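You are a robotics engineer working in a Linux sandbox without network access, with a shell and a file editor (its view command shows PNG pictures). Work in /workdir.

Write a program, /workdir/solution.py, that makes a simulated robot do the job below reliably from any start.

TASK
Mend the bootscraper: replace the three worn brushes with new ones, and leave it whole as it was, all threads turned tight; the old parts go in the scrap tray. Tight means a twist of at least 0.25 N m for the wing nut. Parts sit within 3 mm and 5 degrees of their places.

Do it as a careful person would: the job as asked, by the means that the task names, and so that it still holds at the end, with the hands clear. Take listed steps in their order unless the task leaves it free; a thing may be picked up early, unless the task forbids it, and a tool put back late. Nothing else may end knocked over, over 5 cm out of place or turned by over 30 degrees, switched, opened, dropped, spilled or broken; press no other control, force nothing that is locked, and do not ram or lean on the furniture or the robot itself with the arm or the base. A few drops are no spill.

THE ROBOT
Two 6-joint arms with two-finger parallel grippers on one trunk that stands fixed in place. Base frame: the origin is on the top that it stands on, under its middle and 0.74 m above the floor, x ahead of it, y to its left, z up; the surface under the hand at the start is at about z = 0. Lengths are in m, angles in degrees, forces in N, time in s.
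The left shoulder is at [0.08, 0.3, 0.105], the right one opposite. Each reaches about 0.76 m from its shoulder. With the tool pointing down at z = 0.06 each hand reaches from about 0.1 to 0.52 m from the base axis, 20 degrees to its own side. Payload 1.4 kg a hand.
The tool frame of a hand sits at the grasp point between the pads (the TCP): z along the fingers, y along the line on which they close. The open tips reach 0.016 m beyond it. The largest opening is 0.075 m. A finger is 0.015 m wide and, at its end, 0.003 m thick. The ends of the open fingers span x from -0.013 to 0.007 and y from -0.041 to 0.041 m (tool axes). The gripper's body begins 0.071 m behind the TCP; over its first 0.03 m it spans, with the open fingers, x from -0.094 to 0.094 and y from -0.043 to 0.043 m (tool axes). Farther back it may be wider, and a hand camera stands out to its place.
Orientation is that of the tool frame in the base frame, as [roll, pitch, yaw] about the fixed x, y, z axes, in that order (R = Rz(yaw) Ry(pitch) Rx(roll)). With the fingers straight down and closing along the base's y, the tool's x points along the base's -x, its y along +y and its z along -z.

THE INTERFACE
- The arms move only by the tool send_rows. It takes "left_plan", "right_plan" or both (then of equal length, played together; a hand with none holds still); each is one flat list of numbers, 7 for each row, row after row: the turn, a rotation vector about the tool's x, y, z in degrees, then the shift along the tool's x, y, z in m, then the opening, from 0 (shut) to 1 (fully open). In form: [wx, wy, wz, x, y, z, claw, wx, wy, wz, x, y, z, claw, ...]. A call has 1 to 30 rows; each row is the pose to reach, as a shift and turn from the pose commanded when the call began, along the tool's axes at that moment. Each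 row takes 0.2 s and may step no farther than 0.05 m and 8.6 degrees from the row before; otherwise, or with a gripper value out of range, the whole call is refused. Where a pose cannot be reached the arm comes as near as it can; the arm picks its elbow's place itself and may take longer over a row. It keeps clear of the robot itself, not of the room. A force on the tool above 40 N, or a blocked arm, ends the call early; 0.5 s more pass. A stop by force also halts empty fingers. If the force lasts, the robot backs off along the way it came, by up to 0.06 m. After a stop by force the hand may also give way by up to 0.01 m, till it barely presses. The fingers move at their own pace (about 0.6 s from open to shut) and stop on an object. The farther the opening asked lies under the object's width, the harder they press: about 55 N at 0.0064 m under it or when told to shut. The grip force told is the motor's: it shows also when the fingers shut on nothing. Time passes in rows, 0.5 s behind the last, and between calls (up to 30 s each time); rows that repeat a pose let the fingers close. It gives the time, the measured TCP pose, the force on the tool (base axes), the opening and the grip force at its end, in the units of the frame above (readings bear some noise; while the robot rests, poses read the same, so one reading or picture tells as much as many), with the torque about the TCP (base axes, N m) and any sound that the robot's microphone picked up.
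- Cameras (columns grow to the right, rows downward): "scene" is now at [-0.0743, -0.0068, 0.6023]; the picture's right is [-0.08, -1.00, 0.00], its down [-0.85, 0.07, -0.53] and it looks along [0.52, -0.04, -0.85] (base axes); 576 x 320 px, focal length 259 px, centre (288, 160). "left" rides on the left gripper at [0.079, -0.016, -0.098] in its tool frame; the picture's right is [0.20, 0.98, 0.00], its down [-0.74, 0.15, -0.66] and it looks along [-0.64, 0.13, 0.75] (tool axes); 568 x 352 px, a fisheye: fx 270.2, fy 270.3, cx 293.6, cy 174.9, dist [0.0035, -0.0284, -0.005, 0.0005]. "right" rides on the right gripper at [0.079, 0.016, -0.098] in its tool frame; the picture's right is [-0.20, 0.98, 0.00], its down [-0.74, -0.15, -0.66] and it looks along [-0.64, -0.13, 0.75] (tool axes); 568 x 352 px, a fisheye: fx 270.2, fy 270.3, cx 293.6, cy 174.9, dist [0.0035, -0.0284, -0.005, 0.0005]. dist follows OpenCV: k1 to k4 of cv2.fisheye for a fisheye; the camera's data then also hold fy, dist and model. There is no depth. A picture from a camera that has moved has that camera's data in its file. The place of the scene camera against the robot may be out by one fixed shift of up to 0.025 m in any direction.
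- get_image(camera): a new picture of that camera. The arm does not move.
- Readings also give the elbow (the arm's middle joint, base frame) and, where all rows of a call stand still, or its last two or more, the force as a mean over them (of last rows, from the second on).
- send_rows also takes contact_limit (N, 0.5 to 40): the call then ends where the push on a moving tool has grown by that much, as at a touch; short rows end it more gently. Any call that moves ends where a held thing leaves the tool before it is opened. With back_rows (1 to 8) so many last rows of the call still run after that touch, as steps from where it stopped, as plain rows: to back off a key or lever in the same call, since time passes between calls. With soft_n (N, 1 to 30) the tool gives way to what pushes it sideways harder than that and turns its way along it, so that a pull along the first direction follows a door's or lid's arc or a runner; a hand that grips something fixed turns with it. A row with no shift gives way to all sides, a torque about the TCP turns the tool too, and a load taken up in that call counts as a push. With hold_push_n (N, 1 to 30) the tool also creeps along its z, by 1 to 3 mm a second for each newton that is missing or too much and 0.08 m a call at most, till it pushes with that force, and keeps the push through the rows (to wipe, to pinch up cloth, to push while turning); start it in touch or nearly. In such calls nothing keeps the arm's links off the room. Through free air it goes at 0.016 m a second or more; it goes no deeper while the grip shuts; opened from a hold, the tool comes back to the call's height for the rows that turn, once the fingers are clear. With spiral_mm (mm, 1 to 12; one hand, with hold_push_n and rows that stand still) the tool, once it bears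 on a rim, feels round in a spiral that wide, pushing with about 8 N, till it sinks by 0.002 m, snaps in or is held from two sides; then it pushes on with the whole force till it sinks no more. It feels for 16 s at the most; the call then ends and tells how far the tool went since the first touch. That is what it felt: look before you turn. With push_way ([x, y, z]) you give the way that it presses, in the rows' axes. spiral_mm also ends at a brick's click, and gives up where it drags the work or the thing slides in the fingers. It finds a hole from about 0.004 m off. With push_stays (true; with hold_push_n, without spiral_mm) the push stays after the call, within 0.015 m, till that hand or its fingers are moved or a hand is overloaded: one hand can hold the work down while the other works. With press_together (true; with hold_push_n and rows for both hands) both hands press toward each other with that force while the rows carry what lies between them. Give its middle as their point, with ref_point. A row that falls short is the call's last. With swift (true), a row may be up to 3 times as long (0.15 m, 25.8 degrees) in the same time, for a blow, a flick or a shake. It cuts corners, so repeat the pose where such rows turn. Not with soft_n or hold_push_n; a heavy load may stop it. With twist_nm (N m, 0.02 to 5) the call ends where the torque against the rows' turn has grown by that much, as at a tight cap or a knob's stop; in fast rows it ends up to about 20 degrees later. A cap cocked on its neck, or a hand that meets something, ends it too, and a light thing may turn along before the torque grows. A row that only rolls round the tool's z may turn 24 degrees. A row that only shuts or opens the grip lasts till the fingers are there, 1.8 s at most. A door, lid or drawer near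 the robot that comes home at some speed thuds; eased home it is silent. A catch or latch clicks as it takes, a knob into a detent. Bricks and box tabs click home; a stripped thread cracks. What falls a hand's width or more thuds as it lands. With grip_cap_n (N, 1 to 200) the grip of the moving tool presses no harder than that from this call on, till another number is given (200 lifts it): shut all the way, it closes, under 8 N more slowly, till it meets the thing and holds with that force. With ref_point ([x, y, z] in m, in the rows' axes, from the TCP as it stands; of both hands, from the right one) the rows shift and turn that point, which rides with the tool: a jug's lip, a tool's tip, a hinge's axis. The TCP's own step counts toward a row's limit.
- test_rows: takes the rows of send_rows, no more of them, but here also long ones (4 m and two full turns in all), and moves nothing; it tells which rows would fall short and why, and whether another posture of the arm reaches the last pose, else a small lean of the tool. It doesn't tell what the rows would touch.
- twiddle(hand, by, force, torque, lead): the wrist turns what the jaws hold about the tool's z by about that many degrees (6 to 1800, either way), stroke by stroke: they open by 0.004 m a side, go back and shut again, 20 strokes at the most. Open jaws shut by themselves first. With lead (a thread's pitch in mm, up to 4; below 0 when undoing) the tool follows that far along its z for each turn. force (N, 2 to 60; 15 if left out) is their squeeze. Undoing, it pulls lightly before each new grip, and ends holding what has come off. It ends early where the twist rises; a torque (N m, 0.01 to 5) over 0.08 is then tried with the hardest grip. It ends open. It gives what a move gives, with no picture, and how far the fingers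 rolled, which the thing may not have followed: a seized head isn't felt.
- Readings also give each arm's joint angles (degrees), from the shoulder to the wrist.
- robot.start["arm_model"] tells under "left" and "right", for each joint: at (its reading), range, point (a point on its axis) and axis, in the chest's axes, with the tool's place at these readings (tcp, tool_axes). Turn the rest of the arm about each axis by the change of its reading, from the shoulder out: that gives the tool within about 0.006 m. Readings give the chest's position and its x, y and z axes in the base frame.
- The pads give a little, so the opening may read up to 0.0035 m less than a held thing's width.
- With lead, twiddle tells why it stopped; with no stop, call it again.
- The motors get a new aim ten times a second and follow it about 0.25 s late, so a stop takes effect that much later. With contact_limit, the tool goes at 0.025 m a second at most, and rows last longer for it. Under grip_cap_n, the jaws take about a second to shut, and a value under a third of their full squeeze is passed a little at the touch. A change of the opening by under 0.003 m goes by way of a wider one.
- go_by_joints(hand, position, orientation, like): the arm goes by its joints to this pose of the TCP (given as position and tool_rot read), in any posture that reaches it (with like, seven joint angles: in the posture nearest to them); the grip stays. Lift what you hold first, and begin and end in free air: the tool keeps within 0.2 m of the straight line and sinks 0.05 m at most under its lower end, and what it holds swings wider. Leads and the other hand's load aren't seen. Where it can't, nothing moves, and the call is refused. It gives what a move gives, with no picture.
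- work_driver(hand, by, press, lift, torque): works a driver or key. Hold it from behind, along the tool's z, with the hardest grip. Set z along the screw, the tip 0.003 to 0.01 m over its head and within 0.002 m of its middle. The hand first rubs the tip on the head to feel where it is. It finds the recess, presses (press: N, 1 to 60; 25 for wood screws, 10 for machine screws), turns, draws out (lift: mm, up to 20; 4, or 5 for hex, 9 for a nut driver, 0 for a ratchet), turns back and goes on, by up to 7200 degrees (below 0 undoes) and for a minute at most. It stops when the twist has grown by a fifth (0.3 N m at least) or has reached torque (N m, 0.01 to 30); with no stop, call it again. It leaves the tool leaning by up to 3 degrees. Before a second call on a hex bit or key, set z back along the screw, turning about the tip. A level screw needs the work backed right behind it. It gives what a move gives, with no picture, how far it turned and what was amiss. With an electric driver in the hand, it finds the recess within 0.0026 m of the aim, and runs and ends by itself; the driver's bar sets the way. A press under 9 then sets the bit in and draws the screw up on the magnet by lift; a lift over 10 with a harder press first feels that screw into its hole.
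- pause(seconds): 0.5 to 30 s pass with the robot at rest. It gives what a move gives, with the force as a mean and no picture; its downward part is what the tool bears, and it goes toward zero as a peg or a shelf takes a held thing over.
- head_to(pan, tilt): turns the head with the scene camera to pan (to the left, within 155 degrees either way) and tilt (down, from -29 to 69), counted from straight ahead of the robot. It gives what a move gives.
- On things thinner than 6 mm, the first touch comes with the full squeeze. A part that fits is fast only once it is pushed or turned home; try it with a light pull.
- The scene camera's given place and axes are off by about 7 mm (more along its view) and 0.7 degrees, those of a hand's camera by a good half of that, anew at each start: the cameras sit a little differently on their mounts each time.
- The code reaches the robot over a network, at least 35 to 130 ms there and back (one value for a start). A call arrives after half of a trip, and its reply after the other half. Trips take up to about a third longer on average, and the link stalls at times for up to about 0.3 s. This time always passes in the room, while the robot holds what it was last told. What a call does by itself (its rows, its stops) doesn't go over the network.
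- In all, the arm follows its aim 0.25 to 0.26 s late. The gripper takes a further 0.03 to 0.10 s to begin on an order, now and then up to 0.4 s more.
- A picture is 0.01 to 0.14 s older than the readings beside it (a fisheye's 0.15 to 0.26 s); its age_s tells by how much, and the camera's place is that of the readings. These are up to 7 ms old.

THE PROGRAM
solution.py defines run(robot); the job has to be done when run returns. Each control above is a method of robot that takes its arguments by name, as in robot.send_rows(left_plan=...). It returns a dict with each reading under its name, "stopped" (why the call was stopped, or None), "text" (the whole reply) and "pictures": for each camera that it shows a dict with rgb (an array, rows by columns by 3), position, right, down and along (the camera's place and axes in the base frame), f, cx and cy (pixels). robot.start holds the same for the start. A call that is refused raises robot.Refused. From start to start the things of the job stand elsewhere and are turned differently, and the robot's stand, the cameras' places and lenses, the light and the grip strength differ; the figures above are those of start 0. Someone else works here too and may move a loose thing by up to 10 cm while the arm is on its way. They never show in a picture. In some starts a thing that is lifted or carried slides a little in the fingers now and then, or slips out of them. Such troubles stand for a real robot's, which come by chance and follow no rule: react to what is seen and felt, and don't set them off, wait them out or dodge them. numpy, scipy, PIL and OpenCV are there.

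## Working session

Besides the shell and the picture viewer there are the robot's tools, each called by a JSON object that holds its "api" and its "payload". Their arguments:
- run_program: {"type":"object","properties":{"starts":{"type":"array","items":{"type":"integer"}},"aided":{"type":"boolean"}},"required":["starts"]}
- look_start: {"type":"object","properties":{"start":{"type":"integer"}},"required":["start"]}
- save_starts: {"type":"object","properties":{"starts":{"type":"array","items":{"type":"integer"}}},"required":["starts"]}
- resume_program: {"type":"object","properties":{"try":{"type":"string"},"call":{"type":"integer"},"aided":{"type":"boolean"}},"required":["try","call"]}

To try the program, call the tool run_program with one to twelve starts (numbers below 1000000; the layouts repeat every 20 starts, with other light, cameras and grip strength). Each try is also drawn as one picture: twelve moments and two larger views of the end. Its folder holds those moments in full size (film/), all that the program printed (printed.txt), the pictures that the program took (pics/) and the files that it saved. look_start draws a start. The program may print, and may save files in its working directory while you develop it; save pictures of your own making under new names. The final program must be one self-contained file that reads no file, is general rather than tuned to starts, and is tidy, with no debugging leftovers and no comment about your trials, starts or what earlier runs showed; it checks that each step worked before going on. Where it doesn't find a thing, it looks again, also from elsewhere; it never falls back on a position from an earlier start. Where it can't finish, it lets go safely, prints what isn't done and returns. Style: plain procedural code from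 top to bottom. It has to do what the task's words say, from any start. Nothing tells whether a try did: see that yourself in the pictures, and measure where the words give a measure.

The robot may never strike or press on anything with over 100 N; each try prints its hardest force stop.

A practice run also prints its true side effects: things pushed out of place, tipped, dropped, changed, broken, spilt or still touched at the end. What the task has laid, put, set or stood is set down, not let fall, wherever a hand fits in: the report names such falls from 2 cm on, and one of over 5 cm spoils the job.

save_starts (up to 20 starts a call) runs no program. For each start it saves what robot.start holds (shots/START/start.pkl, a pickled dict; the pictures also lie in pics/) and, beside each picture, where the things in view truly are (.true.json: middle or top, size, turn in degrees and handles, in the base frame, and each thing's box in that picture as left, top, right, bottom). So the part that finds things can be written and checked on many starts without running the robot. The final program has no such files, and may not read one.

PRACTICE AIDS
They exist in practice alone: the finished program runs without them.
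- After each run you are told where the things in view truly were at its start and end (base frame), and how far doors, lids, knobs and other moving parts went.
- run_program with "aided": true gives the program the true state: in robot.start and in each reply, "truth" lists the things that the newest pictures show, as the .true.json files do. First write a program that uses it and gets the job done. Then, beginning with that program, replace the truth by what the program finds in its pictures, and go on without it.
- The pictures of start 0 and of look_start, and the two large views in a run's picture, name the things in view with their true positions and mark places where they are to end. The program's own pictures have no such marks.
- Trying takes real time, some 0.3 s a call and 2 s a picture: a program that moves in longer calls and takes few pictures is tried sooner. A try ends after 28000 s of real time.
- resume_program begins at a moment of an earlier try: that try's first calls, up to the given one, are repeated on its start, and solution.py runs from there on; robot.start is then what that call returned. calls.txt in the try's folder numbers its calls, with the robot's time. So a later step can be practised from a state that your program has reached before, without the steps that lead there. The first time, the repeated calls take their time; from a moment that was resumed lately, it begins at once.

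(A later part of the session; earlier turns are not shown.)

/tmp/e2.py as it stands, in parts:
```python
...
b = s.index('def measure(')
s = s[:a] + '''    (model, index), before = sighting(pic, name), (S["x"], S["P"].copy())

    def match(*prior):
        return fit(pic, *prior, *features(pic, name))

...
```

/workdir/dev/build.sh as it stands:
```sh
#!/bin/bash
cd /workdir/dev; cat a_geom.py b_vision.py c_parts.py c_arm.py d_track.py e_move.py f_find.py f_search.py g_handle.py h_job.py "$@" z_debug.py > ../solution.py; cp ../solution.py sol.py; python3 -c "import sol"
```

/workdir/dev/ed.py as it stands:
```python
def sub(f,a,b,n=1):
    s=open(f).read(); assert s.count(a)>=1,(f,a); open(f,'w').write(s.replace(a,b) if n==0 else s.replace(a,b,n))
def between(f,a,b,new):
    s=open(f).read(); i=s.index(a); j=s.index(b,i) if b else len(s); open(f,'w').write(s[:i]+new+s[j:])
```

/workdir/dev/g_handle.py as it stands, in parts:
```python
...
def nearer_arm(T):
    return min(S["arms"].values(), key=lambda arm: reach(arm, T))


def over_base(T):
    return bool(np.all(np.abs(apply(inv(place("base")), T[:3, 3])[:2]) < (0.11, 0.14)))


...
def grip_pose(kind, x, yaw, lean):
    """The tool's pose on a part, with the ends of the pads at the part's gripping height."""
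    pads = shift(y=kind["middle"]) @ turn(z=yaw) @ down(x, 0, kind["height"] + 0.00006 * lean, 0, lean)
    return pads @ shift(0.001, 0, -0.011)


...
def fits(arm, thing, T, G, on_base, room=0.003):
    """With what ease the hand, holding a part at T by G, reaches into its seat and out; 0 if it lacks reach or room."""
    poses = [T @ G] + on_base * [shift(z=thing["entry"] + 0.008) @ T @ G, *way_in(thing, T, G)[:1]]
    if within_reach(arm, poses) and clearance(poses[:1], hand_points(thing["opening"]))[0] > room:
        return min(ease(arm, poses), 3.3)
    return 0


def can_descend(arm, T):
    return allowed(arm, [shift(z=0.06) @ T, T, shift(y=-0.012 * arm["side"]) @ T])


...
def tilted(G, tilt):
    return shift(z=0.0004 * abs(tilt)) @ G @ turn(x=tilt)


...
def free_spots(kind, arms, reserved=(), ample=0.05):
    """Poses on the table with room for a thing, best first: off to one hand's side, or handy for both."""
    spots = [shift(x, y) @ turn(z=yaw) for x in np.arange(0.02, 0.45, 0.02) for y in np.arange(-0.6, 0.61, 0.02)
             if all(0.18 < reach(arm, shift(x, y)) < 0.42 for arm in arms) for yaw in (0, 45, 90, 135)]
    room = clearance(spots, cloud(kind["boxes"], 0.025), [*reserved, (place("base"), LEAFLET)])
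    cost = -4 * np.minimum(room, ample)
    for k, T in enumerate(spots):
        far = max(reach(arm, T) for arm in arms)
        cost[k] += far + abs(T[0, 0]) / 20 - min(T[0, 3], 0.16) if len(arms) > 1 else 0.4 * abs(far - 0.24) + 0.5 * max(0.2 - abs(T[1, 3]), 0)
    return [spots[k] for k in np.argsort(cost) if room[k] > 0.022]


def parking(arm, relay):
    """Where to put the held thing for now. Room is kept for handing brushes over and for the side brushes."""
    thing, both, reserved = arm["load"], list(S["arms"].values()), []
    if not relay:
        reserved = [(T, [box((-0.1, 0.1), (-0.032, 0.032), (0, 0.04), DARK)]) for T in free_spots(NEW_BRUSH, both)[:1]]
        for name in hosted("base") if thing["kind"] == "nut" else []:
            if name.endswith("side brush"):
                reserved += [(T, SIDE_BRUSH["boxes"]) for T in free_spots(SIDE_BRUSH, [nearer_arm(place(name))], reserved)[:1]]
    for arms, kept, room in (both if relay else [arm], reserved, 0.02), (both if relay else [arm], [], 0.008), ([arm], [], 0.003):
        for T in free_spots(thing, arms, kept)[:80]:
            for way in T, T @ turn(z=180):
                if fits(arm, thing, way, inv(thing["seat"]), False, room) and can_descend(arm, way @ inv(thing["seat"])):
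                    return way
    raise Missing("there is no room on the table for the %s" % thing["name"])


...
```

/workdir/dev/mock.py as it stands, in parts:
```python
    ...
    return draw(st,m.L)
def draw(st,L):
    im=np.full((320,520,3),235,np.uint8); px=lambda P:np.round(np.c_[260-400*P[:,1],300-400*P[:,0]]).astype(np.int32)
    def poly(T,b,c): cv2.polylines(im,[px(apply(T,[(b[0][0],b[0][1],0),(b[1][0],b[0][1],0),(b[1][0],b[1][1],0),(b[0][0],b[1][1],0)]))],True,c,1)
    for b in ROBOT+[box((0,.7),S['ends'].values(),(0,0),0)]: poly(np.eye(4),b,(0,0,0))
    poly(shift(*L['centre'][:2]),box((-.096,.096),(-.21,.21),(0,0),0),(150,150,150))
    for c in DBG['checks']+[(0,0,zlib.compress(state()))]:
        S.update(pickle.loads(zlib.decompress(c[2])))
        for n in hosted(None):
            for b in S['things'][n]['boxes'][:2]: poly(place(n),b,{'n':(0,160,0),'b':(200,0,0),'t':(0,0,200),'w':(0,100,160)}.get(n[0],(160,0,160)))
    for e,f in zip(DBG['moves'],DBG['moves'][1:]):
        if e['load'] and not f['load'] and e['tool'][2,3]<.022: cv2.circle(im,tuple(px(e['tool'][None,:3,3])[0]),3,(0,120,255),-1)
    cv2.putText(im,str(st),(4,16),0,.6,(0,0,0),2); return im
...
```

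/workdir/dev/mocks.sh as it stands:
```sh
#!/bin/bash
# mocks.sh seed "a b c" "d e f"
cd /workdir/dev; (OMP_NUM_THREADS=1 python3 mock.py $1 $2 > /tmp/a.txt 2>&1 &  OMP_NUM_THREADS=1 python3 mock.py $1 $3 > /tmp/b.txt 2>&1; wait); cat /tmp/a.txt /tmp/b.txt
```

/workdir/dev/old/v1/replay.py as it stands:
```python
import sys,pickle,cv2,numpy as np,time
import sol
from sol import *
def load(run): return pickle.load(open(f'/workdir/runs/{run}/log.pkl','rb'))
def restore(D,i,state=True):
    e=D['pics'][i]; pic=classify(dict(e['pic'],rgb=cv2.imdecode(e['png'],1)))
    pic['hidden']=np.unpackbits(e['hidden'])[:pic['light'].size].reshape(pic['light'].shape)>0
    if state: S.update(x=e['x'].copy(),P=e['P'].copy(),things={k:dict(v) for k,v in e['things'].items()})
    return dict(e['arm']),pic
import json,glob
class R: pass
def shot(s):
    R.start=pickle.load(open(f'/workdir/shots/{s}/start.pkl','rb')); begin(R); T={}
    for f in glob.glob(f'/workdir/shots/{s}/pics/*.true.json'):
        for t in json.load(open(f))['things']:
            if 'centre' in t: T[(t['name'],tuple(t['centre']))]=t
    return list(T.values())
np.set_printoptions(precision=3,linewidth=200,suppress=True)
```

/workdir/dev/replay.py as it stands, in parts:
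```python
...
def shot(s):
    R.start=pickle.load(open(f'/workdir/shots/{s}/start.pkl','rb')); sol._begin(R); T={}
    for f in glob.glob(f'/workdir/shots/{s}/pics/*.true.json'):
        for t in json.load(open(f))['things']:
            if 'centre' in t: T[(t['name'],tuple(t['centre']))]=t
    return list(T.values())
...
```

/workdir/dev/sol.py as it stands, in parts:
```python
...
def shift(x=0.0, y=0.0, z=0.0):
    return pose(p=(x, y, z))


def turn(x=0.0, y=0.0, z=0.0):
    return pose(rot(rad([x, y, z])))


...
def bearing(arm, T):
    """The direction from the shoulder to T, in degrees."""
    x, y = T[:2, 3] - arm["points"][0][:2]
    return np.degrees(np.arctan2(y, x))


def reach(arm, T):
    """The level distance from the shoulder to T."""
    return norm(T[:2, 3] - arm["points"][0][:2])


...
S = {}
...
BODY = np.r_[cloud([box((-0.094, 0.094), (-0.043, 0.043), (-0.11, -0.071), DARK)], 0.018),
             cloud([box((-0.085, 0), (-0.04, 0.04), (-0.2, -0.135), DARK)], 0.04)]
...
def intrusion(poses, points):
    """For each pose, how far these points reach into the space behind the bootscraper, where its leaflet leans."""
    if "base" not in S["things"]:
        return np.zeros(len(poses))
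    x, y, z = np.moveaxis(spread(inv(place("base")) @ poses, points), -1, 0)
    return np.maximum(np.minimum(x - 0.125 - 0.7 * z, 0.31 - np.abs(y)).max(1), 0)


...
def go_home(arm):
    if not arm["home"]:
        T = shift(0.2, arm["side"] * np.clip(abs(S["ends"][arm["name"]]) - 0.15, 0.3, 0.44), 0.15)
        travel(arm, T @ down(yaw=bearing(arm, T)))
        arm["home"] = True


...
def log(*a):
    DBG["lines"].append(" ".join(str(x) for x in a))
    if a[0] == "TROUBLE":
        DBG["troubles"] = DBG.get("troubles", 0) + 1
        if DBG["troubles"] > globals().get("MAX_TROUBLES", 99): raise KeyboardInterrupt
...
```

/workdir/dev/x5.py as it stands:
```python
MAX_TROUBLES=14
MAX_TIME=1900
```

```bash
cd /workdir/dev; grep -n -B12 -A3 LEAF /tmp/mock_4.txt | cut -c1-170 | head -70
```

```text
323-    off [-3.7  2.5 -6.7] [ 0.7  1.  -0. ]
324-  short -6.7
325-t244 c166 l [381.4  97.3  21.2] yaw -89.8 z [-1.  -9.3] lag [-0.3  0.8  0.1 -0.4 -0.3 -0.4] F [0 0 0] Mz 0.6 gap 40.0 50   
326-    off [ 0.  -0.  -0.3] [-0. -0.  0.]
327-t245 c167 l [381.4  97.3  21.2] yaw -89.8 z [-1.  -9.3] lag [-0.3  0.8  0.1 -0.4 -0.3 -0.4] F [0 0 0] Mz 0.6 gap 52.0 0 {'grip_cap_n': 200}  
328-t246 c168 l [381.4  97.3  71.2] yaw -89.8 z [-1.  -9.3] lag [-0.3  0.8  0.7 -0.6 -0.3 -0.4] F [0 0 0] Mz 0.6 gap 52.0 0   
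329-    off [ 0. -0. -0.] [0. 0. 0.]
330-STEP 10 call 168 bring ('new brush 3', 'base') cpu 226
331-  TEST [552. 392.  19.] every row is in reach
332-GRIP new brush 3 left [-0.041  0.     0.019] lean 30 0
333-  lookouts 0 []
334- travel cost 2.68 top 132 lack 0 rows 29
335:LEAF 10 [553. 403.  85.]
336:LEAF 0 [552. 403.  69.]
337-t253 c170 l [552.5 401.2  69.3] yaw 91.5 z [ 2.8 28.7] lag [-0.1 -1.   0.8 -0.6 -0.4 -0.4] F [0 0 0] Mz 0.6 gap 75.0 0   
338- travel cost 0.00 top 69 lack 0 rows 1
339:LEAF 0 [552. 405.  69.]
340-t254 c171 l [552.  403.6  69.3] yaw 91.7 z [ 2.6 28.7] lag [ 0.4 -1.   0.8 -0.6 -0.4 -0.4] F [0 0 0] Mz 0.6 gap 75.0 0   
341:LEAF -8 [552. 405.  57.]
342:LEAF -16 [552. 405.  44.]
343:LEAF -24 [552. 404.  32.]
344:LEAF -29 [552. 403.  19.]
345-t255 c172 l [552.  403.8  19.3] yaw 90.0 z [-0.  28.6] lag [-0.4 -1.  -0.8  0.7 -0.4 -0.4] F [0 0 0] Mz 0.6 gap 75.0 0   
346-    off [-0.   0.2 -0. ] [-0.  0.  0.]
347:LEAF -29 [552. 403.  19.]
348-t256 c173 l [552.  403.8  19.3] yaw 90.0 z [-0.  28.6] lag [-0.4 -1.  -0.8  0.7 -0.4 -0.4] F [0 0 0] Mz 0.6 gap 40.0 50 {'grip_cap_n': 200}  
349:LEAF -27 [552. 403.  27.]
350:LEAF -23 [552. 403.  34.]
351-t257 c174 l [552.  403.8  34.3] yaw 90.0 z [-0.  28.6] lag [-0.4 -0.7  1.  -0.6 -0.4 -0.4] F [0 0 0] Mz 0.6 gap 40.0 50   
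352-    off [0. 0. 0.] [ 0. -0.  0.]
353-  lookouts 5 [('2.7', array([-80.,  -0.,  40.]), 0), ('2.8', array([-40.,  -0.,  40.]), 0)]
354-  TEST [323. 213.  81.] every row is in reach
355- travel cost 6.33 top 140 lack 0 rows 26
356:LEAF -18 [552. 403.  41.]
357:LEAF 14 [527. 407.  41.]
358-t263 c176 l [322.8 213.3  81.3] yaw -90.0 z [ -0.  -28.6] lag [-0.4 -0.5  0.8  0.7  0.9  0.4] F [0 0 0] Mz 0.6 gap 40.0 50   
359- travel cost 0.69 top 77 lack 0 rows 4
360-t264 c177 l [323.  133.2  59.3] yaw -90.0 z [  0.  -28.6] lag [-0.4 -0.5 -0.4  0.9 -0.  -0.4] F [0 0 0] Mz 0.6 gap 40.0 50   
```

View /workdir/pics/m.png

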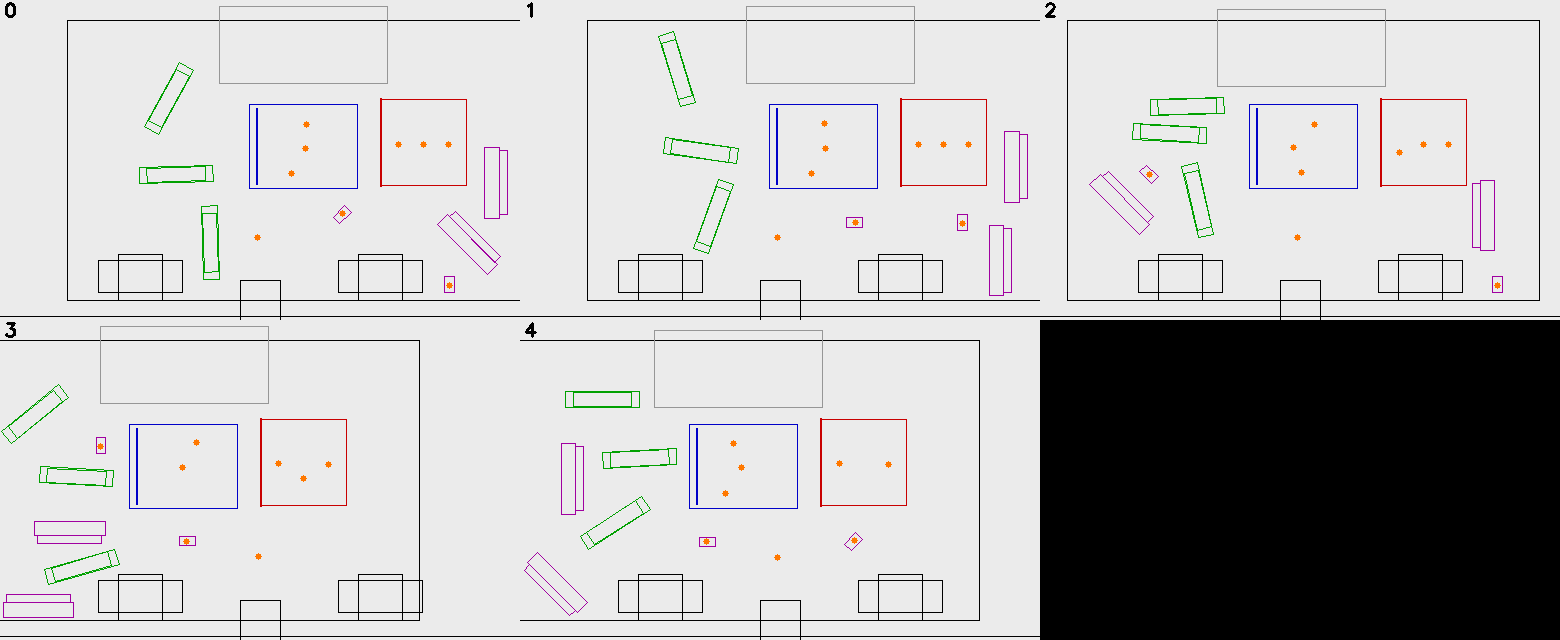

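```bash
cd /workdir/dev; sed -n '/^def choose_grip(/,/^def tilted/p' old/v7/g_handle.py; grep -n "GRIP" /tmp/mock_3.txt; python3 - <<'EOF'
import re
for st in 3,8:
    L=open('/tmp/mock_%d.txt'%st).read().split('\n')
    print([l for l in L if 'travel cost' in l and float(l.split()[2])>9])
EOF
```

```text
def choose_grip(name, host, seats):
    """A hand, its pose on the thing and its sideways tilt; if there is one, such that it also reaches a seat."""
    thing, T, choices = S["things"][name], place(name), []
    ends = [T] + [frame(host) @ seat for seat in seats[:1]]
    arms = [arm for arm in S["arms"].values() if arm is nearer_arm(T) or abs(bearing(arm, T)) < 73 and reach(arm, T) < 0.6]
    arms.sort(key=lambda arm: max(reach(arm, end) for end in ends))
    offsets = np.roll(thing["offsets"], -(thing["misses"] // 2))
    grips = [grip_pose(thing, x, yaw, lean) for lean in thing["leans"] for x in offsets for yaw in (0, 180)]
    grips.sort(key=lambda G: round(intrusion([T @ G], BODY)[0], 2))
    for tilt in (0,) if thing["host"] else (0, 5, -5, 10, -10):
        for G, arm in ((G, arm) for G in grips for arm in arms):
            if fits(arm, thing, T, tilted(G, tilt), over_base(T)):
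                direct = not seats or G[2, 2] < -0.92 + 0.06 * (thing["period"] == 360) and any(
                    fits(arm, thing, frame(host) @ seat, G, host == "base") for seat in seats)
                choices.append((arm, G, tilt))
                if direct and can_descend(arm, T @ tilted(G, tilt)):
                    return choices[-1]
        for arm, G, tilt in choices:
            if can_descend(arm, T @ tilted(G, tilt)):
                return arm, G, tilt
        choices = []
    for arm in S["arms"].values():
        go_home(arm)
    thing["askew"] = thing["misses"] > 1
    raise Trouble("no hand can take hold of the %s" % name)


def tilted(G, tilt):
53:GRIP right side brush left [ 0.004 -0.016  0.046] lean 15 0
110:GRIP left side brush left [-0.004 -0.016  0.046] lean 15 0
135:GRIP worn brush 1 left [ 0.003 -0.     0.02 ] lean 10 0
161:GRIP worn brush 1 right [-0.003  0.     0.02 ] lean 10 0
196:GRIP worn brush 2 left [ 0.04 -0.    0.02] lean 20 0
231:GRIP worn brush 3 left [ 0.003 -0.     0.02 ] lean 10 0
264:GRIP new brush 1 left [0.032 0.    0.02 ] lean 10 0
297:GRIP new brush 2 left [ 0.003 -0.     0.02 ] lean 10 0
329:GRIP new brush 3 left [0.017 0.    0.02 ] lean 10 10
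361:GRIP left side brush left [-0.004 -0.016  0.046] lean 15 0
396:GRIP left wing nut left [-0.003  0.     0.02 ] lean 10 0
500:GRIP right side brush left [ 0.004 -0.016  0.046] lean 15 0
539:GRIP right wing nut left [-0.003  0.     0.02 ] lean 10 0
[]
[' travel cost 21.29 top 220 lack 0 rows 18', ' travel cost 14.43 top 220 lack 0 rows 14', ' travel cost 14.47 top 220 lack 0 rows 14', ' travel cost 21.42 top 220 lack 0 rows 21']
```

```bash
cd /workdir/dev; cat replay.py | head -60; python3 - <<'EOF'
from replay import *
for st in range(20):
    T=shot(st); L=[t for t in T if t['name']=='leaflet'][0]; b=[t for t in T if t['name']=='bootscraper base'][0]
    print(st,(1000*(np.array(L['centre'])-b['centre'])).round(),L['size'],L['yaw'],[( (1000*(np.array(t['centre'][:2])-b['centre'][:2])).round().tolist(),t['yaw']) for t in T if t['name'].startswith('green') and t['centre'][0]-b['centre'][0]>.08])
EOF
```

```text
import sys,pickle,cv2,numpy as np,time,zlib
import sol
from sol import *
def load(run): return pickle.load(open(f'/workdir/runs/{run}/log.pkl','rb'))
def restore(D,i,state=True):
    e=D['pics'][i]; pic=classify(dict(e['pic'],rgb=cv2.imdecode(e['png'],1)))
    pic['hidden']=np.unpackbits(e['hidden'])[:pic['hidden'].size].reshape(pic['hidden'].shape)>0
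    if state: S.update(pickle.loads(zlib.decompress(e['S'])))
    for n,t in S['things'].items():
        for k,K in dict(nut=NUT,worn=WORN_BRUSH,new=NEW_BRUSH,side=SIDE_BRUSH,base=BASE,tray=TRAY).items():
            if k in n: t.update(K)
        t.setdefault("askew",False); t.setdefault("alarms",0)
    pic['arm']=S['arms'][e['arm']] if e['arm'] else None
    return pic
import json,glob
class R: pass
def shot(s):
    R.start=pickle.load(open(f'/workdir/shots/{s}/start.pkl','rb')); sol._begin(R); T={}
    for f in glob.glob(f'/workdir/shots/{s}/pics/*.true.json'):
        for t in json.load(open(f))['things']:
            if 'centre' in t: T[(t['name'],tuple(t['centre']))]=t
    return list(T.values())
np.set_printoptions(precision=3,linewidth=200,suppress=True)
0 [254.   1.  83.] [0.42, 0.193, 0.265] -90.0 [([120.0, 337.0], 151.0)]
1 [254. -18.  83.] [0.42, 0.193, 0.265] -88.0 [([193.0, 367.0], -163.0)]
2 [246.   5.  83.] [0.42, 0.193, 0.265] -93.0 [([100.0, 291.0], -89.0)]
3 [254.  -3.  83.] [0.42, 0.193, 0.265] -92.0 [([131.0, 371.0], 129.0)]
4 [243.  13.  83.] [0.42, 0.193, 0.265] -92.0 [([167.0, 353.0], 90.0)]
5 [249.   9.  83.] [0.42, 0.193, 0.265] -93.0 [([132.0, 322.0], -173.0)]
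6 [248. -61.  83.] [0.42, 0.193, 0.265] -91.0 [([94.0, 374.0], -40.0)]
7 [255.  13.  83.] [0.42, 0.193, 0.265] -92.0 [([131.0, 390.0], 92.0)]
8 [242.  77.  83.] [0.42, 0.193, 0.265] -91.0 []
9 [261. -20.  83.] [0.42, 0.193, 0.265] -91.0 [([154.0, 338.0], -97.0)]
10 [247.  36.  83.] [0.42, 0.193, 0.265] -93.0 []
11 [244.  55.  83.] [0.42, 0.193, 0.265] -86.0 []
12 [256. -76.  83.] [0.42, 0.193, 0.265] -88.0 [([144.0, 267.0], 59.0)]
13 [255. -21.  83.] [0.42, 0.193, 0.265] -91.0 [([259.0, 306.0], -62.0)]
14 [ 247. -109.   83.] [0.42, 0.193, 0.265] -89.0 [([143.0, 215.0], -17.0)]
15 [ 241. -120.   83.] [0.42, 0.193, 0.265] -92.0 [([237.0, 306.0], -43.0)]
16 [249. -19.  83.] [0.42, 0.193, 0.265] -89.0 [([145.0, 344.0], 52.0)]
17 [254.   1.  83.] [0.42, 0.193, 0.265] -90.0 [([215.0, 353.0], 132.0)]
18 [242.  33.  83.] [0.42, 0.193, 0.265] -87.0 [([128.0, 389.0], -66.0)]
19 [238. -17.  83.] [0.42, 0.193, 0.265] -88.0 [([197.0, 338.0], -171.0)]
```

```bash
cd /workdir/dev; cat > /tmp/e4.py <<'EOF'
from ed import *
between('g_handle.py', '    grips = [grip_pose(thing, x, yaw, lean) for lean in thing["leans"]', '    for arm in S["arms"].values():\n        go_home(arm)\n    thing["askew"]', '''    grips = [(grip_pose(thing, x, yaw, lean), tilt) for lean in thing["leans"] for x in offsets for yaw in (0, 180)
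             for tilt in ((0,) if thing["host"] else (0, 5, -5, 10, -10, 14, -14))]
    risks = [round(100 * intrusion([T @ tilted(G, tilt)], BODY)[0] + abs(tilt) / 5) for G, tilt in grips]
    for risk in sorted(set(risks)):
        choices = []
        for G, tilt, arm in ((*grips[k], arm) for k in np.flatnonzero(np.equal(risks, risk)) for arm in arms):
            here = fits(arm, thing, T, tilted(G, tilt), over_base(T))
            if here:
                steep = G[2, 2] < -0.92 + 0.06 * (thing["period"] == 360)
                there = max(fits(arm, thing, end, G, host == "base") if steep else 0 for end in ends) if ends else here
                choices.append((-min(here, there) - here / 100, len(choices), arm, G, tilt))
        for _, _, arm, G, tilt in sorted(choices):
            if can_descend(arm, T @ tilted(G, tilt)):
                return arm, G, tilt
''')
EOF
PYTHONPATH=. python3 /tmp/e4.py; ./build.sh x5.py; grep -B6 -A3 "top 220" /tmp/mock_8.txt | cut -c1-140 | head -60; timeout 570 ./mocks.sh 2 "4 6 7 10 11" "12 14 16 17 18 19" | grep -v ^Done
```

```text
t101 c62 l [381.2 277.5  68.2] yaw -0.0 z [14.8  0. ] lag [-0.4 -0.7 -0.7  0.5  0.5 -0.4] F [0 0 0] Mz 0.6 gap 75.0 0   
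    off [-0.  0. -0.] [0. 0. 0.]
t101 c63 l [381.2 277.5  68.2] yaw -0.0 z [14.8  0. ] lag [-0.4 -0.7 -0.7  0.5  0.5 -0.4] F [0 0 0] Mz 0.6 gap 56.0 50 {'grip_cap_n': 200}  
t103 c64 l [381.  277.5 160.2] yaw 0.0 z [14.8  0. ] lag [-0.4 -0.2  1.1 -0.4  0.3 -0.4] F [0 0 0] Mz 0.6 gap 56.0 50   
    off [-0.1  0.  -0. ] [0. 0. 0.]
  TEST [126.  39.  46.] every row is in reach
 travel cost 21.29 top 220 lack 0 rows 18
t108 c66 l [125.9  51.4  64.2] yaw -45.0 z [ 10.5 -10.5] lag [-0.4 -0.2 -0.2  0.4 -0.6 -0.3] F [0 0 0] Mz 0.6 gap 56.0 50   
t108 c67 l [124.9  55.7  40.6] yaw -45.2 z [10.2 -9.3] lag [-0.4 -0.2 -0.2  0.3 -0.6 -0.3] F [0 0 0] Mz 0.6 gap 56.0 50   
    off [-1.1  4.3 -5.7] [1.3 0.3 0. ]
--
    off [ 0. -0. -0.] [-0. -0.  0.]
STEP 5 call 70 bring ('worn brush 1', 'tray') cpu 52
  TEST [323. 183.  28.] every row is in reach
GRIP worn brush 1 left [ 0.003 -0.     0.02 ] lean 10 0
  lookouts 3 [('1.7', array([-40.,  -0.,  80.]), 0), ('2.0', array([-0., -0., 80.]), 0)]
  TEST [323. 235. 108.] every row is in reach
 travel cost 14.43 top 220 lack 0 rows 14
t115 c73 l [323.  234.9 107.8] yaw -90.0 z [0.  9.9] lag [ 0.4 -0.7  0.6 -0.6 -0.7  0.4] F [0 0 0] Mz 0.6 gap 75.0 0   
 travel cost 0.25 top 100 lack 0 rows 4
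t116 c74 l [323.  194.9  77.7] yaw -90.0 z [-0.  -9.9] lag [ 0.4 -0.7 -0.6  0.5  0.3  0.4] F [0 0 0] Mz 0.6 gap 50.0 0   
--
t269 c181 l [319.4 196.5  72.7] yaw -89.8 z [-0.9 -9.5] lag [-0.3  0.7  0.6 -0.6 -0.4 -0.3] F [0 0 0] Mz 0.6 gap 52.0 0   
    off [ 0. -0. -0.] [ 0.  0. -0.]
STEP 11 call 181 bring ('left side brush', 'base') cpu 67
  TEST [125.  45.  46.] every row is in reach
GRIP left side brush left [-0.004 -0.016  0.046] lean 15 0
  lookouts 0 []
 travel cost 14.47 top 220 lack 0 rows 14
t273 c183 l [124.6  56.7  96.2] yaw -45.0 z [ 10.5 -10.5] lag [-0.4 -0.6 -0.6  0.4 -0.4 -0.4] F [0 0 0] Mz 0.6 gap 75.0 0   
 travel cost 0.00 top 96 lack 0 rows 1
t273 c184 l [124.6  56.7  96.2] yaw -45.0 z [ 10.5 -10.5] lag [-0.4 -0.6 -0.6  0.4 -0.4 -0.4] F [0 0 0] Mz 0.6 gap 75.0 0   
--
    off [-0.  0. -0.] [ 0.  0. -0.]
t275 c186 l [124.6  56.7  46.2] yaw -45.0 z [ 10.5 -10.5] lag [-0.4 -0.6 -0.6  0.4 -0.4 -0.4] F [0 0 0] Mz 0.6 gap 56.0 50 {'grip_cap_n': 20
t276 c187 l [124.5  57.3  61.1] yaw -45.0 z [ 10.5 -10.4] lag [-0.4  1.   1.1 -0.5 -0.4 -0.4] F [0 0 0] Mz 0.6 gap 56.0 50   
    off [-0.1  0.5 -0.2] [0.1 0.  0. ]
  lookouts 67 [('4.1', array([-120.,  140.,   40.]), 0), ('4.3', array([ -40., -140.,   40.]), 0)]
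  TEST [261. 417. 185.] every row is in reach
 travel cost 21.42 top 220 lack 0 rows 21
t281 c189 l [261.  417.4 185.2] yaw 0.0 z [14.8 -0. ] lag [ 0.4 -0.2  1.1 -0.2  0.3  0.4] F [0 0 0] Mz 0.6 gap 56.0 50   
 travel cost 3.69 top 167 lack 0 rows 7
t283 c190 l [380.9 277.4 162.4] yaw 0.0 z [14.6 -0. ] lag [-0.4  1.2 -0.2  0.7 -0.7 -0.4] F [0 0 0] Mz 0.6 gap 56.0 50   
start 4 t 574 cpu 62 leaf 21 elbow 298 q2 41 lack [-0.0, -0.0, -0.0] close [] {'nut': (53, 73, 139), 'side': (83, 78, 139), 'worn': (68, 56, 121), 'new ': (76, 44, 62)} | rs:l15 ls:l15 wb:r10 wb:r20 wb:l10 wb:r10 nb:l10 nb:l10 nb:l10/-5 ls:l15 lw:l10 rs:l15 rw:r15 []
start 6 t 562 cpu 72 leaf 31 elbow 160 q2 41 lack [-0.0, -0.0, -0.0] close [5] {'nut': (64, 67, 139), 'side': (85, 77, 139), 'worn': (54, 60, 108), 'new ': (76, 41, 62)} | rs:r15 ls:r15 wb:r10 wb:r10 wb:r10 nb:l10 nb:r10 nb:r20 nb:l20 ls:r15 lw:r15 rs:r15 rw:r10 []
start 7 t 566 cpu 56 leaf 36 elbow 186 q2 41 lack [-0.0, -0.0, -0.0] close [5] {'nut': (87, 58, 139), 'side': (90, 72, 139), 'worn': (62, 58, 68), 'new ': (85, 42, 73)} | rs:r15 ls:l15 wb:r10 wb:r10 wb:r10 nb:r20 nb:l10 nb:l10 ls:l15 lw:l10 rs:r15 rw:r10 []
start 10 t 565 cpu 56 leaf 30 elbow 128 q2 41 lack [-0.0, -0.0, -0.0] close [5] {'nut': (68, 64, 139), 'side': (99, 72, 139), 'worn': (62, 54, 68), 'new ': (65, 43, 95)} | rs:r15 ls:r15 wb:r10 wb:r10 wb:r10 nb:l10 nb:r10 nb:r20 nb:l20 ls:r15 lw:r15 rs:r15 rw:r10 []
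start 11 t 572 cpu 37 leaf 24 elbow 247 q2 41 lack [-0.0, -0.0, -0.0] close [] {'nut': (85, 57, 139), 'side': (62, 77, 139), 'worn': (54, 58, 68), 'new ': (78, 41, 62)} | rs:r15 ls:l15 wb:r10 wb:r10 wb:r10 nb:l10 nb:r10 nb:l10 nb:l10 ls:l15 lw:l10 rs:r15 rw:r10 []
start 12 t 579 cpu 64 leaf 42 elbow 285 q2 41 lack [-0.0, -0.0, -0.0] close [] {'nut': (47, 74, 139), 'side': (84, 76, 139), 'worn': (68, 55, 121), 'new ': (82, 46, 62)} | rs:l15 ls:l15 wb:r10 wb:r20 wb:l10 wb:r10 nb:l10 nb:l10 nb:l10 ls:l15 lw:l10 rs:l15 rw:r15 []
Stopped, because the new brush 1 could not be brought to its place. Not done: the new brush 1 is not on the base; the new brush 2 is not on the base; the new brush 3 is not on the base; the left side brush is not on the base; the right side brush is not on the base; the left wing nut is not tightened; the right wing nut is not tightened.
start 14 t 346 cpu 56 leaf 30 elbow 142 q2 43 lack [-0.0, -0.0, -0.0] close [] {'nut': (51, 49, 121), 'side': (31, 61, 121), 'worn': (57, 58, 68), 'new ': (37, 20, 22)} | rs:r15 ls:r15 wb:r10 wb:r10 wb:r10 nb:l10 nb:l10 nb:l10 nb:l10 nb:l10 nb:l10 nb:l10 nb:l10 nb:l10 nb:l10 nb:l10 nb:l10 nb:l10 nb:l10 nb:l10 nb:l10 ['NOT DONE the new brush 1 could not be brought to its place']
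start 16 t 590 cpu 70 leaf 32 elbow 109 q2 41 lack [-0.0, -0.0, -0.0] close [5] {'nut': (71, 64, 139), 'side': (86, 74, 139), 'worn': (54, 60, 108), 'new ': (87, 38, 68)} | rs:r15 ls:r15 wb:r10 wb:r10 wb:r10 nb:l10 nb:r10 nb:l10 nb:r10 nb:l20 ls:r15 lw:r15 rs:r15 rw:r10 []
start 17 t 582 cpu 46 leaf 36 elbow 150 q2 41 lack [-0.0, -0.0, -0.0] close [] {'nut': (99, 53, 139), 'side': (77, 76, 139), 'worn': (62, 58, 68), 'new ': (79, 54, 121)} | rs:r15 ls:l15 wb:r10 wb:r10 wb:r10 nb:l10 nb:r10 nb:l10 nb:l20 ls:l15 lw:l10 rs:r15 rw:r10 []
start 18 t 552 cpu 47 leaf 18 elbow 120 q2 50 lack [-0.0, -0.0, -0.0] close [] {'nut': (91, 58, 139), 'side': (78, 76, 139), 'worn': (62, 58, 68), 'new ': (77, 66, 173)} | rs:r15 ls:l15 wb:r10 wb:r10 wb:r10 nb:l20 nb:l10 nb:l10 ls:l15 lw:l10 rs:r15 rw:r10 []
start 19 t 569 cpu 45 leaf 23 elbow 145 q2 43 lack [-0.0, -0.0, -0.0] close [5] {'nut': (83, 58, 139), 'side': (99, 75, 139), 'worn': (61, 58, 68), 'new ': (72, 51, 121)} | rs:r15 ls:r15 wb:r10 wb:r10 wb:r10 nb:l10 nb:r10 nb:l20 nb:l30 ls:r15 lw:r10 rs:r15 rw:r10 []
```

```bash
cd /workdir/dev; grep -E "STEP|GRIP|TEST|short" /tmp/mock_14.txt | cut -c1-140 | sed -n '1,60p'; python3 -c "
import cv2
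im=cv2.imread('/workdir/pics/m.png'); cv2.imwrite('/workdir/pics/m2.png',im[:320,520:1040])"
```

```text
STEP 1 call 8 take_off_nut ('right',) cpu 62
  TEST [ 267. -242.  146.] every row is in reach
  TEST [ 197. -448.   20.] every row is in reach
  short -4.6
STEP 2 call 26 bring ('right side brush',) cpu 67
  TEST [ 381. -182.   68.] every row is in reach
GRIP right side brush right [ 0.004 -0.016  0.046] lean 15 0
  TEST [ 341. -264.  148.] every row is in reach
  TEST [  96. -512.   46.] every row is in reach
  short -5.1
STEP 3 call 39 take_off_nut ('left',) cpu 70
  TEST [230.  42. 146.] every row is in reach
  TEST [ 260. -585.   20.] every row is in reach
  short -8.8
STEP 4 call 58 bring ('left side brush',) cpu 78
  TEST [381. -10.  68.] every row is in reach
GRIP left side brush right [-0.004 -0.016  0.046] lean 15 0
  TEST [341.  47. 148.] every row is in reach
  TEST [ 196. -152.   47.] every row is in reach
  short -4.9
STEP 5 call 71 bring ('worn brush 1', 'tray') cpu 82
  TEST [323. -99.  28.] every row is in reach
GRIP worn brush 1 right [-0.003  0.     0.02 ] lean 10 0
  TEST [ 323. -151.  108.] every row is in reach
  TEST [ 352. -470.   79.] every row is in reach
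  short -2.3
STEP 6 call 87 bring ('worn brush 2', 'tray') cpu 84
  TEST [385. -99.  28.] every row is in reach
GRIP worn brush 2 right [-0.003  0.     0.02 ] lean 10 0
  TEST [ 385. -151.  108.] every row is in reach
  TEST [ 352. -408.   79.] every row is in reach
  short -2.1
STEP 7 call 104 bring ('worn brush 3', 'tray') cpu 87
  TEST [447. -99.  28.] every row is in reach
GRIP worn brush 3 right [-0.003  0.     0.02 ] lean 10 0
  TEST [ 447. -111.  108.] every row is in reach
  TEST [ 352. -346.   79.] every row is in reach
  short -2.0
STEP 8 call 120 bring ('new brush 1', 'base') cpu 90
  TEST [193. 152.  20.] every row is in reach
GRIP new brush 1 left [-0.003  0.     0.02 ] lean 10 0
  TEST [170. 131. 100.] every row is in reach
  TEST [180.  71.  20.] every row is in reach
  short -5.2
  TEST [177.  75.  20.] every row is in reach
GRIP new brush 1 left [-0.003  0.     0.02 ] lean 10 0
  TEST [177. 127. 100.] every row is in reach
  TEST [180.  71.  20.] every row is in reach
  short -5.2
  TEST [177.  75.  20.] every row is in reach
GRIP new brush 1 left [-0.003  0.     0.02 ] lean 10 0
  TEST [177. 127. 100.] every row is in reach
  TEST [180.  71.  20.] every row is in reach
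  short -5.2
  TEST [177.  75.  20.] every row is in reach
GRIP new brush 1 left [-0.003  0.     0.02 ] lean 10 0
  TEST [177. 127. 100.] every row is in reach
  TEST [180.  71.  20.] every row is in reach
  short -5.2
  TEST [177.  75.  20.] every row is in reach
```

View /workdir/pics/m2.png

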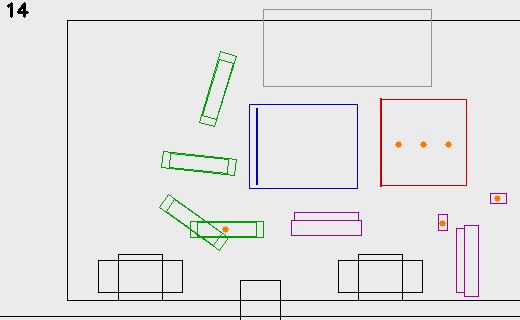

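```bash
cd /workdir/dev; cat > /tmp/e5.py <<'EOF'
from ed import *
sub('g_handle.py', '''def over_base(T):''', '''def may_work(arm, T, slack=0.0):
    """Whether T is on this arm's side, or not too far across in front of the mast."""
    return arm is nearer_arm(T) or abs(bearing(arm, T)) < 71 + slack and reach(arm, T) < 0.6


def over_base(T):''')
sub('g_handle.py', '''    arms = [arm for arm in S["arms"].values() if arm is nearer_arm(T) or abs(bearing(arm, T)) < 73 and reach(arm, T) < 0.6]
''', '''    arms = [arm for arm in S["arms"].values() if may_work(arm, T, 3)]
''')
sub('g_handle.py', '''             if all(0.18 < reach(arm, shift(x, y)) < 0.42 for arm in arms) for yaw in (0, 45, 90, 135)]''',
'''             if all(0.18 < reach(arm, shift(x, y)) < 0.42 and may_work(arm, shift(x, y)) for arm in arms)
             for yaw in (0, 45, 90, 135)]''')
sub('g_handle.py', '''                    return way
''', '''                    log("  PARK", thing["name"], (1000 * way[:2, 3]).round(), "room", room)  #D
                    return way
''')
EOF
PYTHONPATH=. python3 /tmp/e5.py; ./build.sh x5.py; timeout 570 ./mocks.sh 2 "14 8 3 0 13" "1 15 2 5 9" | grep -v ^Done; grep PARK /tmp/mock_{8,3,14,0,13}.txt
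```

```text
start 14 t 542 cpu 39 leaf 30 elbow 157 q2 41 lack [-0.0, -0.0, -0.0] close [] {'nut': (73, 63, 139), 'side': (85, 76, 139), 'worn': (62, 54, 68), 'new ': (63, 47, 62)} | rs:r15 ls:r15 wb:r10 wb:r10 wb:r10 nb:r10 nb:r20 nb:l20 ls:r15 lw:r15 rs:r15 rw:r10 []
Stopped, because the worn brush 1 could not be brought to its place. Not done: the new brush 1 is not on the base; the new brush 2 is not on the base; the new brush 3 is not on the base; the worn brush 1 is not in the tray; the worn brush 2 is not in the tray; the worn brush 3 is not in the tray; the left side brush is not on the base; the right side brush is not on the base; the left wing nut is not tightened; the right wing nut is not tightened.
start 8 t 289 cpu 28 leaf 66 elbow 392 q2 56 lack [-0.0, -0.0, -0.0] close [] {'nut': (28, 75, 121), 'side': (39, 87, 174), 'worn': (42, 37, 60)} | rs:l15 ls:l15 wb:l10 wb:l10 wb:l10 wb:l10 wb:l10 wb:l10 wb:l10 wb:l10 wb:l10 wb:l10 wb:l10 wb:l10 wb:l10 wb:l10 wb:l10 wb:l10 ['NOT DONE the worn brush 1 could not be brought to its place']
start 3 t 582 cpu 40 leaf 36 elbow 353 q2 34 lack [-0.0, -0.0, -0.0] close [3, 4, 5] {'nut': (69, 70, 139), 'side': (78, 83, 139), 'worn': (64, 51, 63), 'new ': (97, 62, 121)} | rs:l15 ls:l15 wb:l10 wb:r10 wb:l20 wb:l10 nb:l10 nb:l10 nb:l10/10 ls:l15 lw:l10 rs:l15 rw:l10 []
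start 0 t 587 cpu 48 leaf 36 elbow 131 q2 41 lack [-0.0, -0.0, -0.0] close [] {'nut': (63, 67, 139), 'side': (85, 77, 139), 'worn': (54, 60, 108), 'new ': (79, 38, 62)} | rs:r15 ls:r15 wb:r10 wb:r10 wb:r10 nb:l10 nb:r10 nb:l10 nb:r10 nb:l20 ls:r15 lw:r15 rs:r15 rw:r10 []
start 13 t 587 cpu 47 leaf 27 elbow 141 q2 41 lack [-0.0, -0.0, -0.0] close [] {'nut': (68, 66, 139), 'side': (88, 79, 138), 'worn': (61, 54, 68), 'new ': (76, 38, 62)} | rs:r15 ls:r15 wb:r10 wb:r10 wb:r10 nb:l10 nb:r10 nb:l10 nb:r10 nb:l30/-10 ls:r15 lw:r15 rs:r15 rw:r10 []
start 1 t 568 cpu 41 leaf 36 elbow 162 q2 40 lack [-0.0, -0.0, -0.0] close [5] {'nut': (58, 71, 139), 'side': (99, 72, 139), 'worn': (54, 60, 108), 'new ': (74, 41, 77)} | rs:r15 ls:r15 wb:r10 wb:r10 wb:r10 nb:r0 nb:l10 nb:r10 nb:l20 ls:r15 lw:r15 rs:r15 rw:r10 []
start 15 t 566 cpu 42 leaf 25 elbow 128 q2 41 lack [-0.0, -0.0, -0.0] close [5] {'nut': (83, 58, 139), 'side': (96, 77, 139), 'worn': (61, 58, 68), 'new ': (75, 46, 108)} | rs:r15 ls:r15 wb:r10 wb:r10 wb:r10 nb:l10 nb:r10 nb:r10 nb:l30 ls:r15 lw:r10 rs:r15 rw:r10 []
start 2 t 581 cpu 37 leaf 23 elbow 245 q2 41 lack [-0.0, -0.0, -0.0] close [4] {'nut': (119, 53, 139), 'side': (63, 76, 139), 'worn': (54, 57, 68), 'new ': (83, 46, 121)} | rs:r15 ls:l15 wb:r10 wb:r10 wb:r10 nb:l10 nb:r10 nb:l10 nb:l10 ls:l15 lw:l10 rs:r15 rw:r10 []
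start 5 t 581 cpu 38 leaf 31 elbow 187 q2 41 lack [-0.0, -0.0, -0.0] close [5] {'nut': (92, 56, 139), 'side': (92, 71, 139), 'worn': (62, 58, 68), 'new ': (65, 48, 84)} | rs:r15 ls:l15 wb:r10 wb:r10 wb:r10 nb:l10 nb:r10 nb:l10 nb:l10 ls:l15 lw:l10 rs:r15 rw:r10 []
start 9 t 577 cpu 37 leaf 38 elbow 264 q2 41 lack [-0.0, -0.0, -0.0] close [] {'nut': (108, 56, 139), 'side': (62, 77, 139), 'worn': (55, 58, 68), 'new ': (70, 46, 83)} | rs:r15 ls:l15 wb:r10 wb:r10 wb:r10 nb:l10 nb:r10 nb:l10 nb:l10 ls:l15 lw:l10 rs:r15 rw:r10 []
/tmp/mock_8.txt:  PARK right wing nut [220. 400.] room 0.02
/tmp/mock_8.txt:  PARK right side brush [ 20. 540.] room 0.02
/tmp/mock_8.txt:  PARK left wing nut [200. 180.] room 0.02
/tmp/mock_8.txt:  PARK left side brush [140.  60.] room 0.008
/tmp/mock_8.txt:  PARK worn brush 1 [100. 600.] room 0.003
/tmp/mock_8.txt:  PARK worn brush 1 [100. 600.] room 0.003
/tmp/mock_8.txt:  PARK worn brush 1 [100. 600.] room 0.003
/tmp/mock_8.txt:  PARK worn brush 1 [100. 600.] room 0.003
/tmp/mock_8.txt:  PARK worn brush 1 [100. 600.] room 0.003
/tmp/mock_8.txt:  PARK worn brush 1 [100. 600.] room 0.003
/tmp/mock_8.txt:  PARK worn brush 1 [100. 600.] room 0.003
/tmp/mock_8.txt:  PARK worn brush 1 [100. 600.] room 0.003
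/tmp/mock_8.txt:  PARK worn brush 1 [100. 600.] room 0.003
/tmp/mock_8.txt:  PARK worn brush 1 [100. 600.] room 0.003
/tmp/mock_8.txt:  PARK worn brush 1 [100. 600.] room 0.003
/tmp/mock_8.txt:  PARK worn brush 1 [100. 600.] room 0.003
/tmp/mock_8.txt:  PARK worn brush 1 [100. 600.] room 0.003
/tmp/mock_8.txt:  PARK worn brush 1 [100. 600.] room 0.003
/tmp/mock_8.txt:  PARK worn brush 1 [100. 600.] room 0.003
/tmp/mock_8.txt:  PARK worn brush 1 [100. 600.] room 0.003
/tmp/mock_3.txt:  PARK right wing nut [200. 180.] room 0.02
/tmp/mock_3.txt:  PARK right side brush [240. 480.] room 0.02
/tmp/mock_3.txt:  PARK left wing nut [120. 600.] room 0.02
/tmp/mock_3.txt:  PARK left side brush [ 20. 560.] room 0.02
/tmp/mock_3.txt:  PARK worn brush 1 [180.   0.] room 0.02
/tmp/mock_14.txt:  PARK right wing nut [  40. -480.] room 0.02
/tmp/mock_14.txt:  PARK right side brush [ 140. -520.] room 0.02
/tmp/mock_14.txt:  PARK left wing nut [ 100. -120.] room 0.02
/tmp/mock_14.txt:  PARK left side brush [ 320. -580.] room 0.02
/tmp/mock_0.txt:  PARK right wing nut [ 200. -460.] room 0.02
/tmp/mock_0.txt:  PARK right side brush [ 100. -540.] room 0.02
/tmp/mock_0.txt:  PARK left wing nut [ 220. -200.] room 0.02
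/tmp/mock_0.txt:  PARK left side brush [ 340. -580.] room 0.02
/tmp/mock_0.txt:  PARK new brush 1 [180.   0.] room 0.02
/tmp/mock_0.txt:  PARK new brush 2 [180.   0.] room 0.02
/tmp/mock_13.txt:  PARK right wing nut [ 200. -460.] room 0.02
/tmp/mock_13.txt:  PARK right side brush [ 100. -540.] room 0.02
/tmp/mock_13.txt:  PARK left wing nut [ 100. -120.] room 0.02
/tmp/mock_13.txt:  PARK left side brush [ 340. -580.] room 0.02
/tmp/mock_13.txt:  PARK new brush 1 [200.   0.] room 0.02
/tmp/mock_13.txt:  PARK new brush 2 [200.   0.] room 0.02
```

```bash
cd /workdir/dev; cat > /tmp/e6.py <<'EOF'
from ed import *
between('g_handle.py', '    for arms, kept, room in (both if relay', '            for way in T, T @ turn(z=180):', '''    users = both if relay else [arm]
    for arms, kept, room in (users, reserved, 0.02), (users, reserved, 0.008), (users, [], 0.008), ([arm], [], 0.003):
        for T in free_spots(thing, arms, kept)[:200]:
''')
EOF
PYTHONPATH=. python3 /tmp/e6.py; ./build.sh x5.py; sed -i "s/^def draw(st,L):/def draw(st,L):/; s/260-400\*P\[:,1\]/320-400*P[:,1]/; s/(320,520,3)/(320,620,3)/" mock.py; (OMP_NUM_THREADS=1 python3 mock.py 3 8 3 > /tmp/b.txt &  OMP_NUM_THREADS=1 python3 mock.py 2 8 4 12 | grep -v ^Done; wait); grep -v ^Done /tmp/b.txt; grep PARK /tmp/mock_{8,3,4,12}.txt
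```

```text
start 8 t 583 cpu 41 leaf 34 elbow 383 q2 35 lack [-0.0, -0.0, -0.0] close [5] {'nut': (69, 82, 139), 'side': (85, 77, 139), 'worn': (63, 56, 121), 'new ': (100, 45, 62)} | rs:l15 ls:l15 wb:l10 wb:r10 wb:l20 wb:l10 nb:l10 nb:l10 nb:l10 ls:l15 lw:l10 rs:l15 rw:l10 []
start 4 t 574 cpu 41 leaf 21 elbow 298 q2 41 lack [-0.0, -0.0, -0.0] close [] {'nut': (53, 73, 139), 'side': (83, 78, 139), 'worn': (67, 57, 121), 'new ': (76, 44, 62)} | rs:l15 ls:l15 wb:r10 wb:r20 wb:l10 wb:r10 nb:l10 nb:l10 nb:l10/-5 ls:l15 lw:l10 rs:l15 rw:r15 []
start 12 t 579 cpu 33 leaf 42 elbow 285 q2 41 lack [-0.0, -0.0, -0.0] close [] {'nut': (47, 74, 139), 'side': (84, 76, 139), 'worn': (67, 56, 121), 'new ': (82, 46, 62)} | rs:l15 ls:l15 wb:r10 wb:r20 wb:l10 wb:r10 nb:l10 nb:l10 nb:l10 ls:l15 lw:l10 rs:l15 rw:r15 []
start 8 t 577 cpu 45 leaf 34 elbow 383 q2 35 lack [-0.0, -0.0, -0.0] close [5] {'nut': (67, 85, 139), 'side': (81, 76, 139), 'worn': (63, 56, 121), 'new ': (90, 49, 108)} | rs:l15 ls:l15 wb:l10 wb:r10 wb:l20 wb:l10 nb:l10 nb:l10 nb:l10 ls:l15 lw:l10 rs:l15 rw:l10 []
start 3 t 577 cpu 42 leaf 36 elbow 336 q2 35 lack [-0.0, -0.0, -0.0] close [3, 4, 5] {'nut': (70, 69, 139), 'side': (77, 82, 139), 'worn': (64, 51, 63), 'new ': (86, 57, 120)} | rs:l15 ls:l15 wb:l10 wb:r10 wb:l20 wb:l10 nb:l10 nb:l10 nb:l30/-5 ls:l15 lw:l10 rs:l15 rw:l10 []
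/tmp/mock_8.txt:  PARK right wing nut [220. 400.] room 0.02
/tmp/mock_8.txt:  PARK right side brush [ 20. 540.] room 0.02
/tmp/mock_8.txt:  PARK left wing nut [200. 180.] room 0.02
/tmp/mock_8.txt:  PARK left side brush [ 80. 600.] room 0.008
/tmp/mock_8.txt:  PARK worn brush 1 [180.   0.] room 0.02
/tmp/mock_3.txt:  PARK right wing nut [200. 180.] room 0.02
/tmp/mock_3.txt:  PARK right side brush [240. 480.] room 0.02
/tmp/mock_3.txt:  PARK left wing nut [120. 600.] room 0.02
/tmp/mock_3.txt:  PARK left side brush [ 20. 560.] room 0.02
/tmp/mock_3.txt:  PARK worn brush 1 [180.   0.] room 0.02
/tmp/mock_4.txt:  PARK right wing nut [ 200. -180.] room 0.02
/tmp/mock_4.txt:  PARK right side brush [100. 560.] room 0.02
/tmp/mock_4.txt:  PARK left wing nut [200. 180.] room 0.02
/tmp/mock_4.txt:  PARK left side brush [360. 540.] room 0.02
/tmp/mock_4.txt:  PARK worn brush 3 [180.   0.] room 0.02
/tmp/mock_12.txt:  PARK right wing nut [ 200. -180.] room 0.02
/tmp/mock_12.txt:  PARK right side brush [100. 560.] room 0.02
/tmp/mock_12.txt:  PARK left wing nut [300. 300.] room 0.02
/tmp/mock_12.txt:  PARK left side brush [340. 580.] room 0.02
/tmp/mock_12.txt:  PARK worn brush 3 [180.   0.] room 0.02
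```

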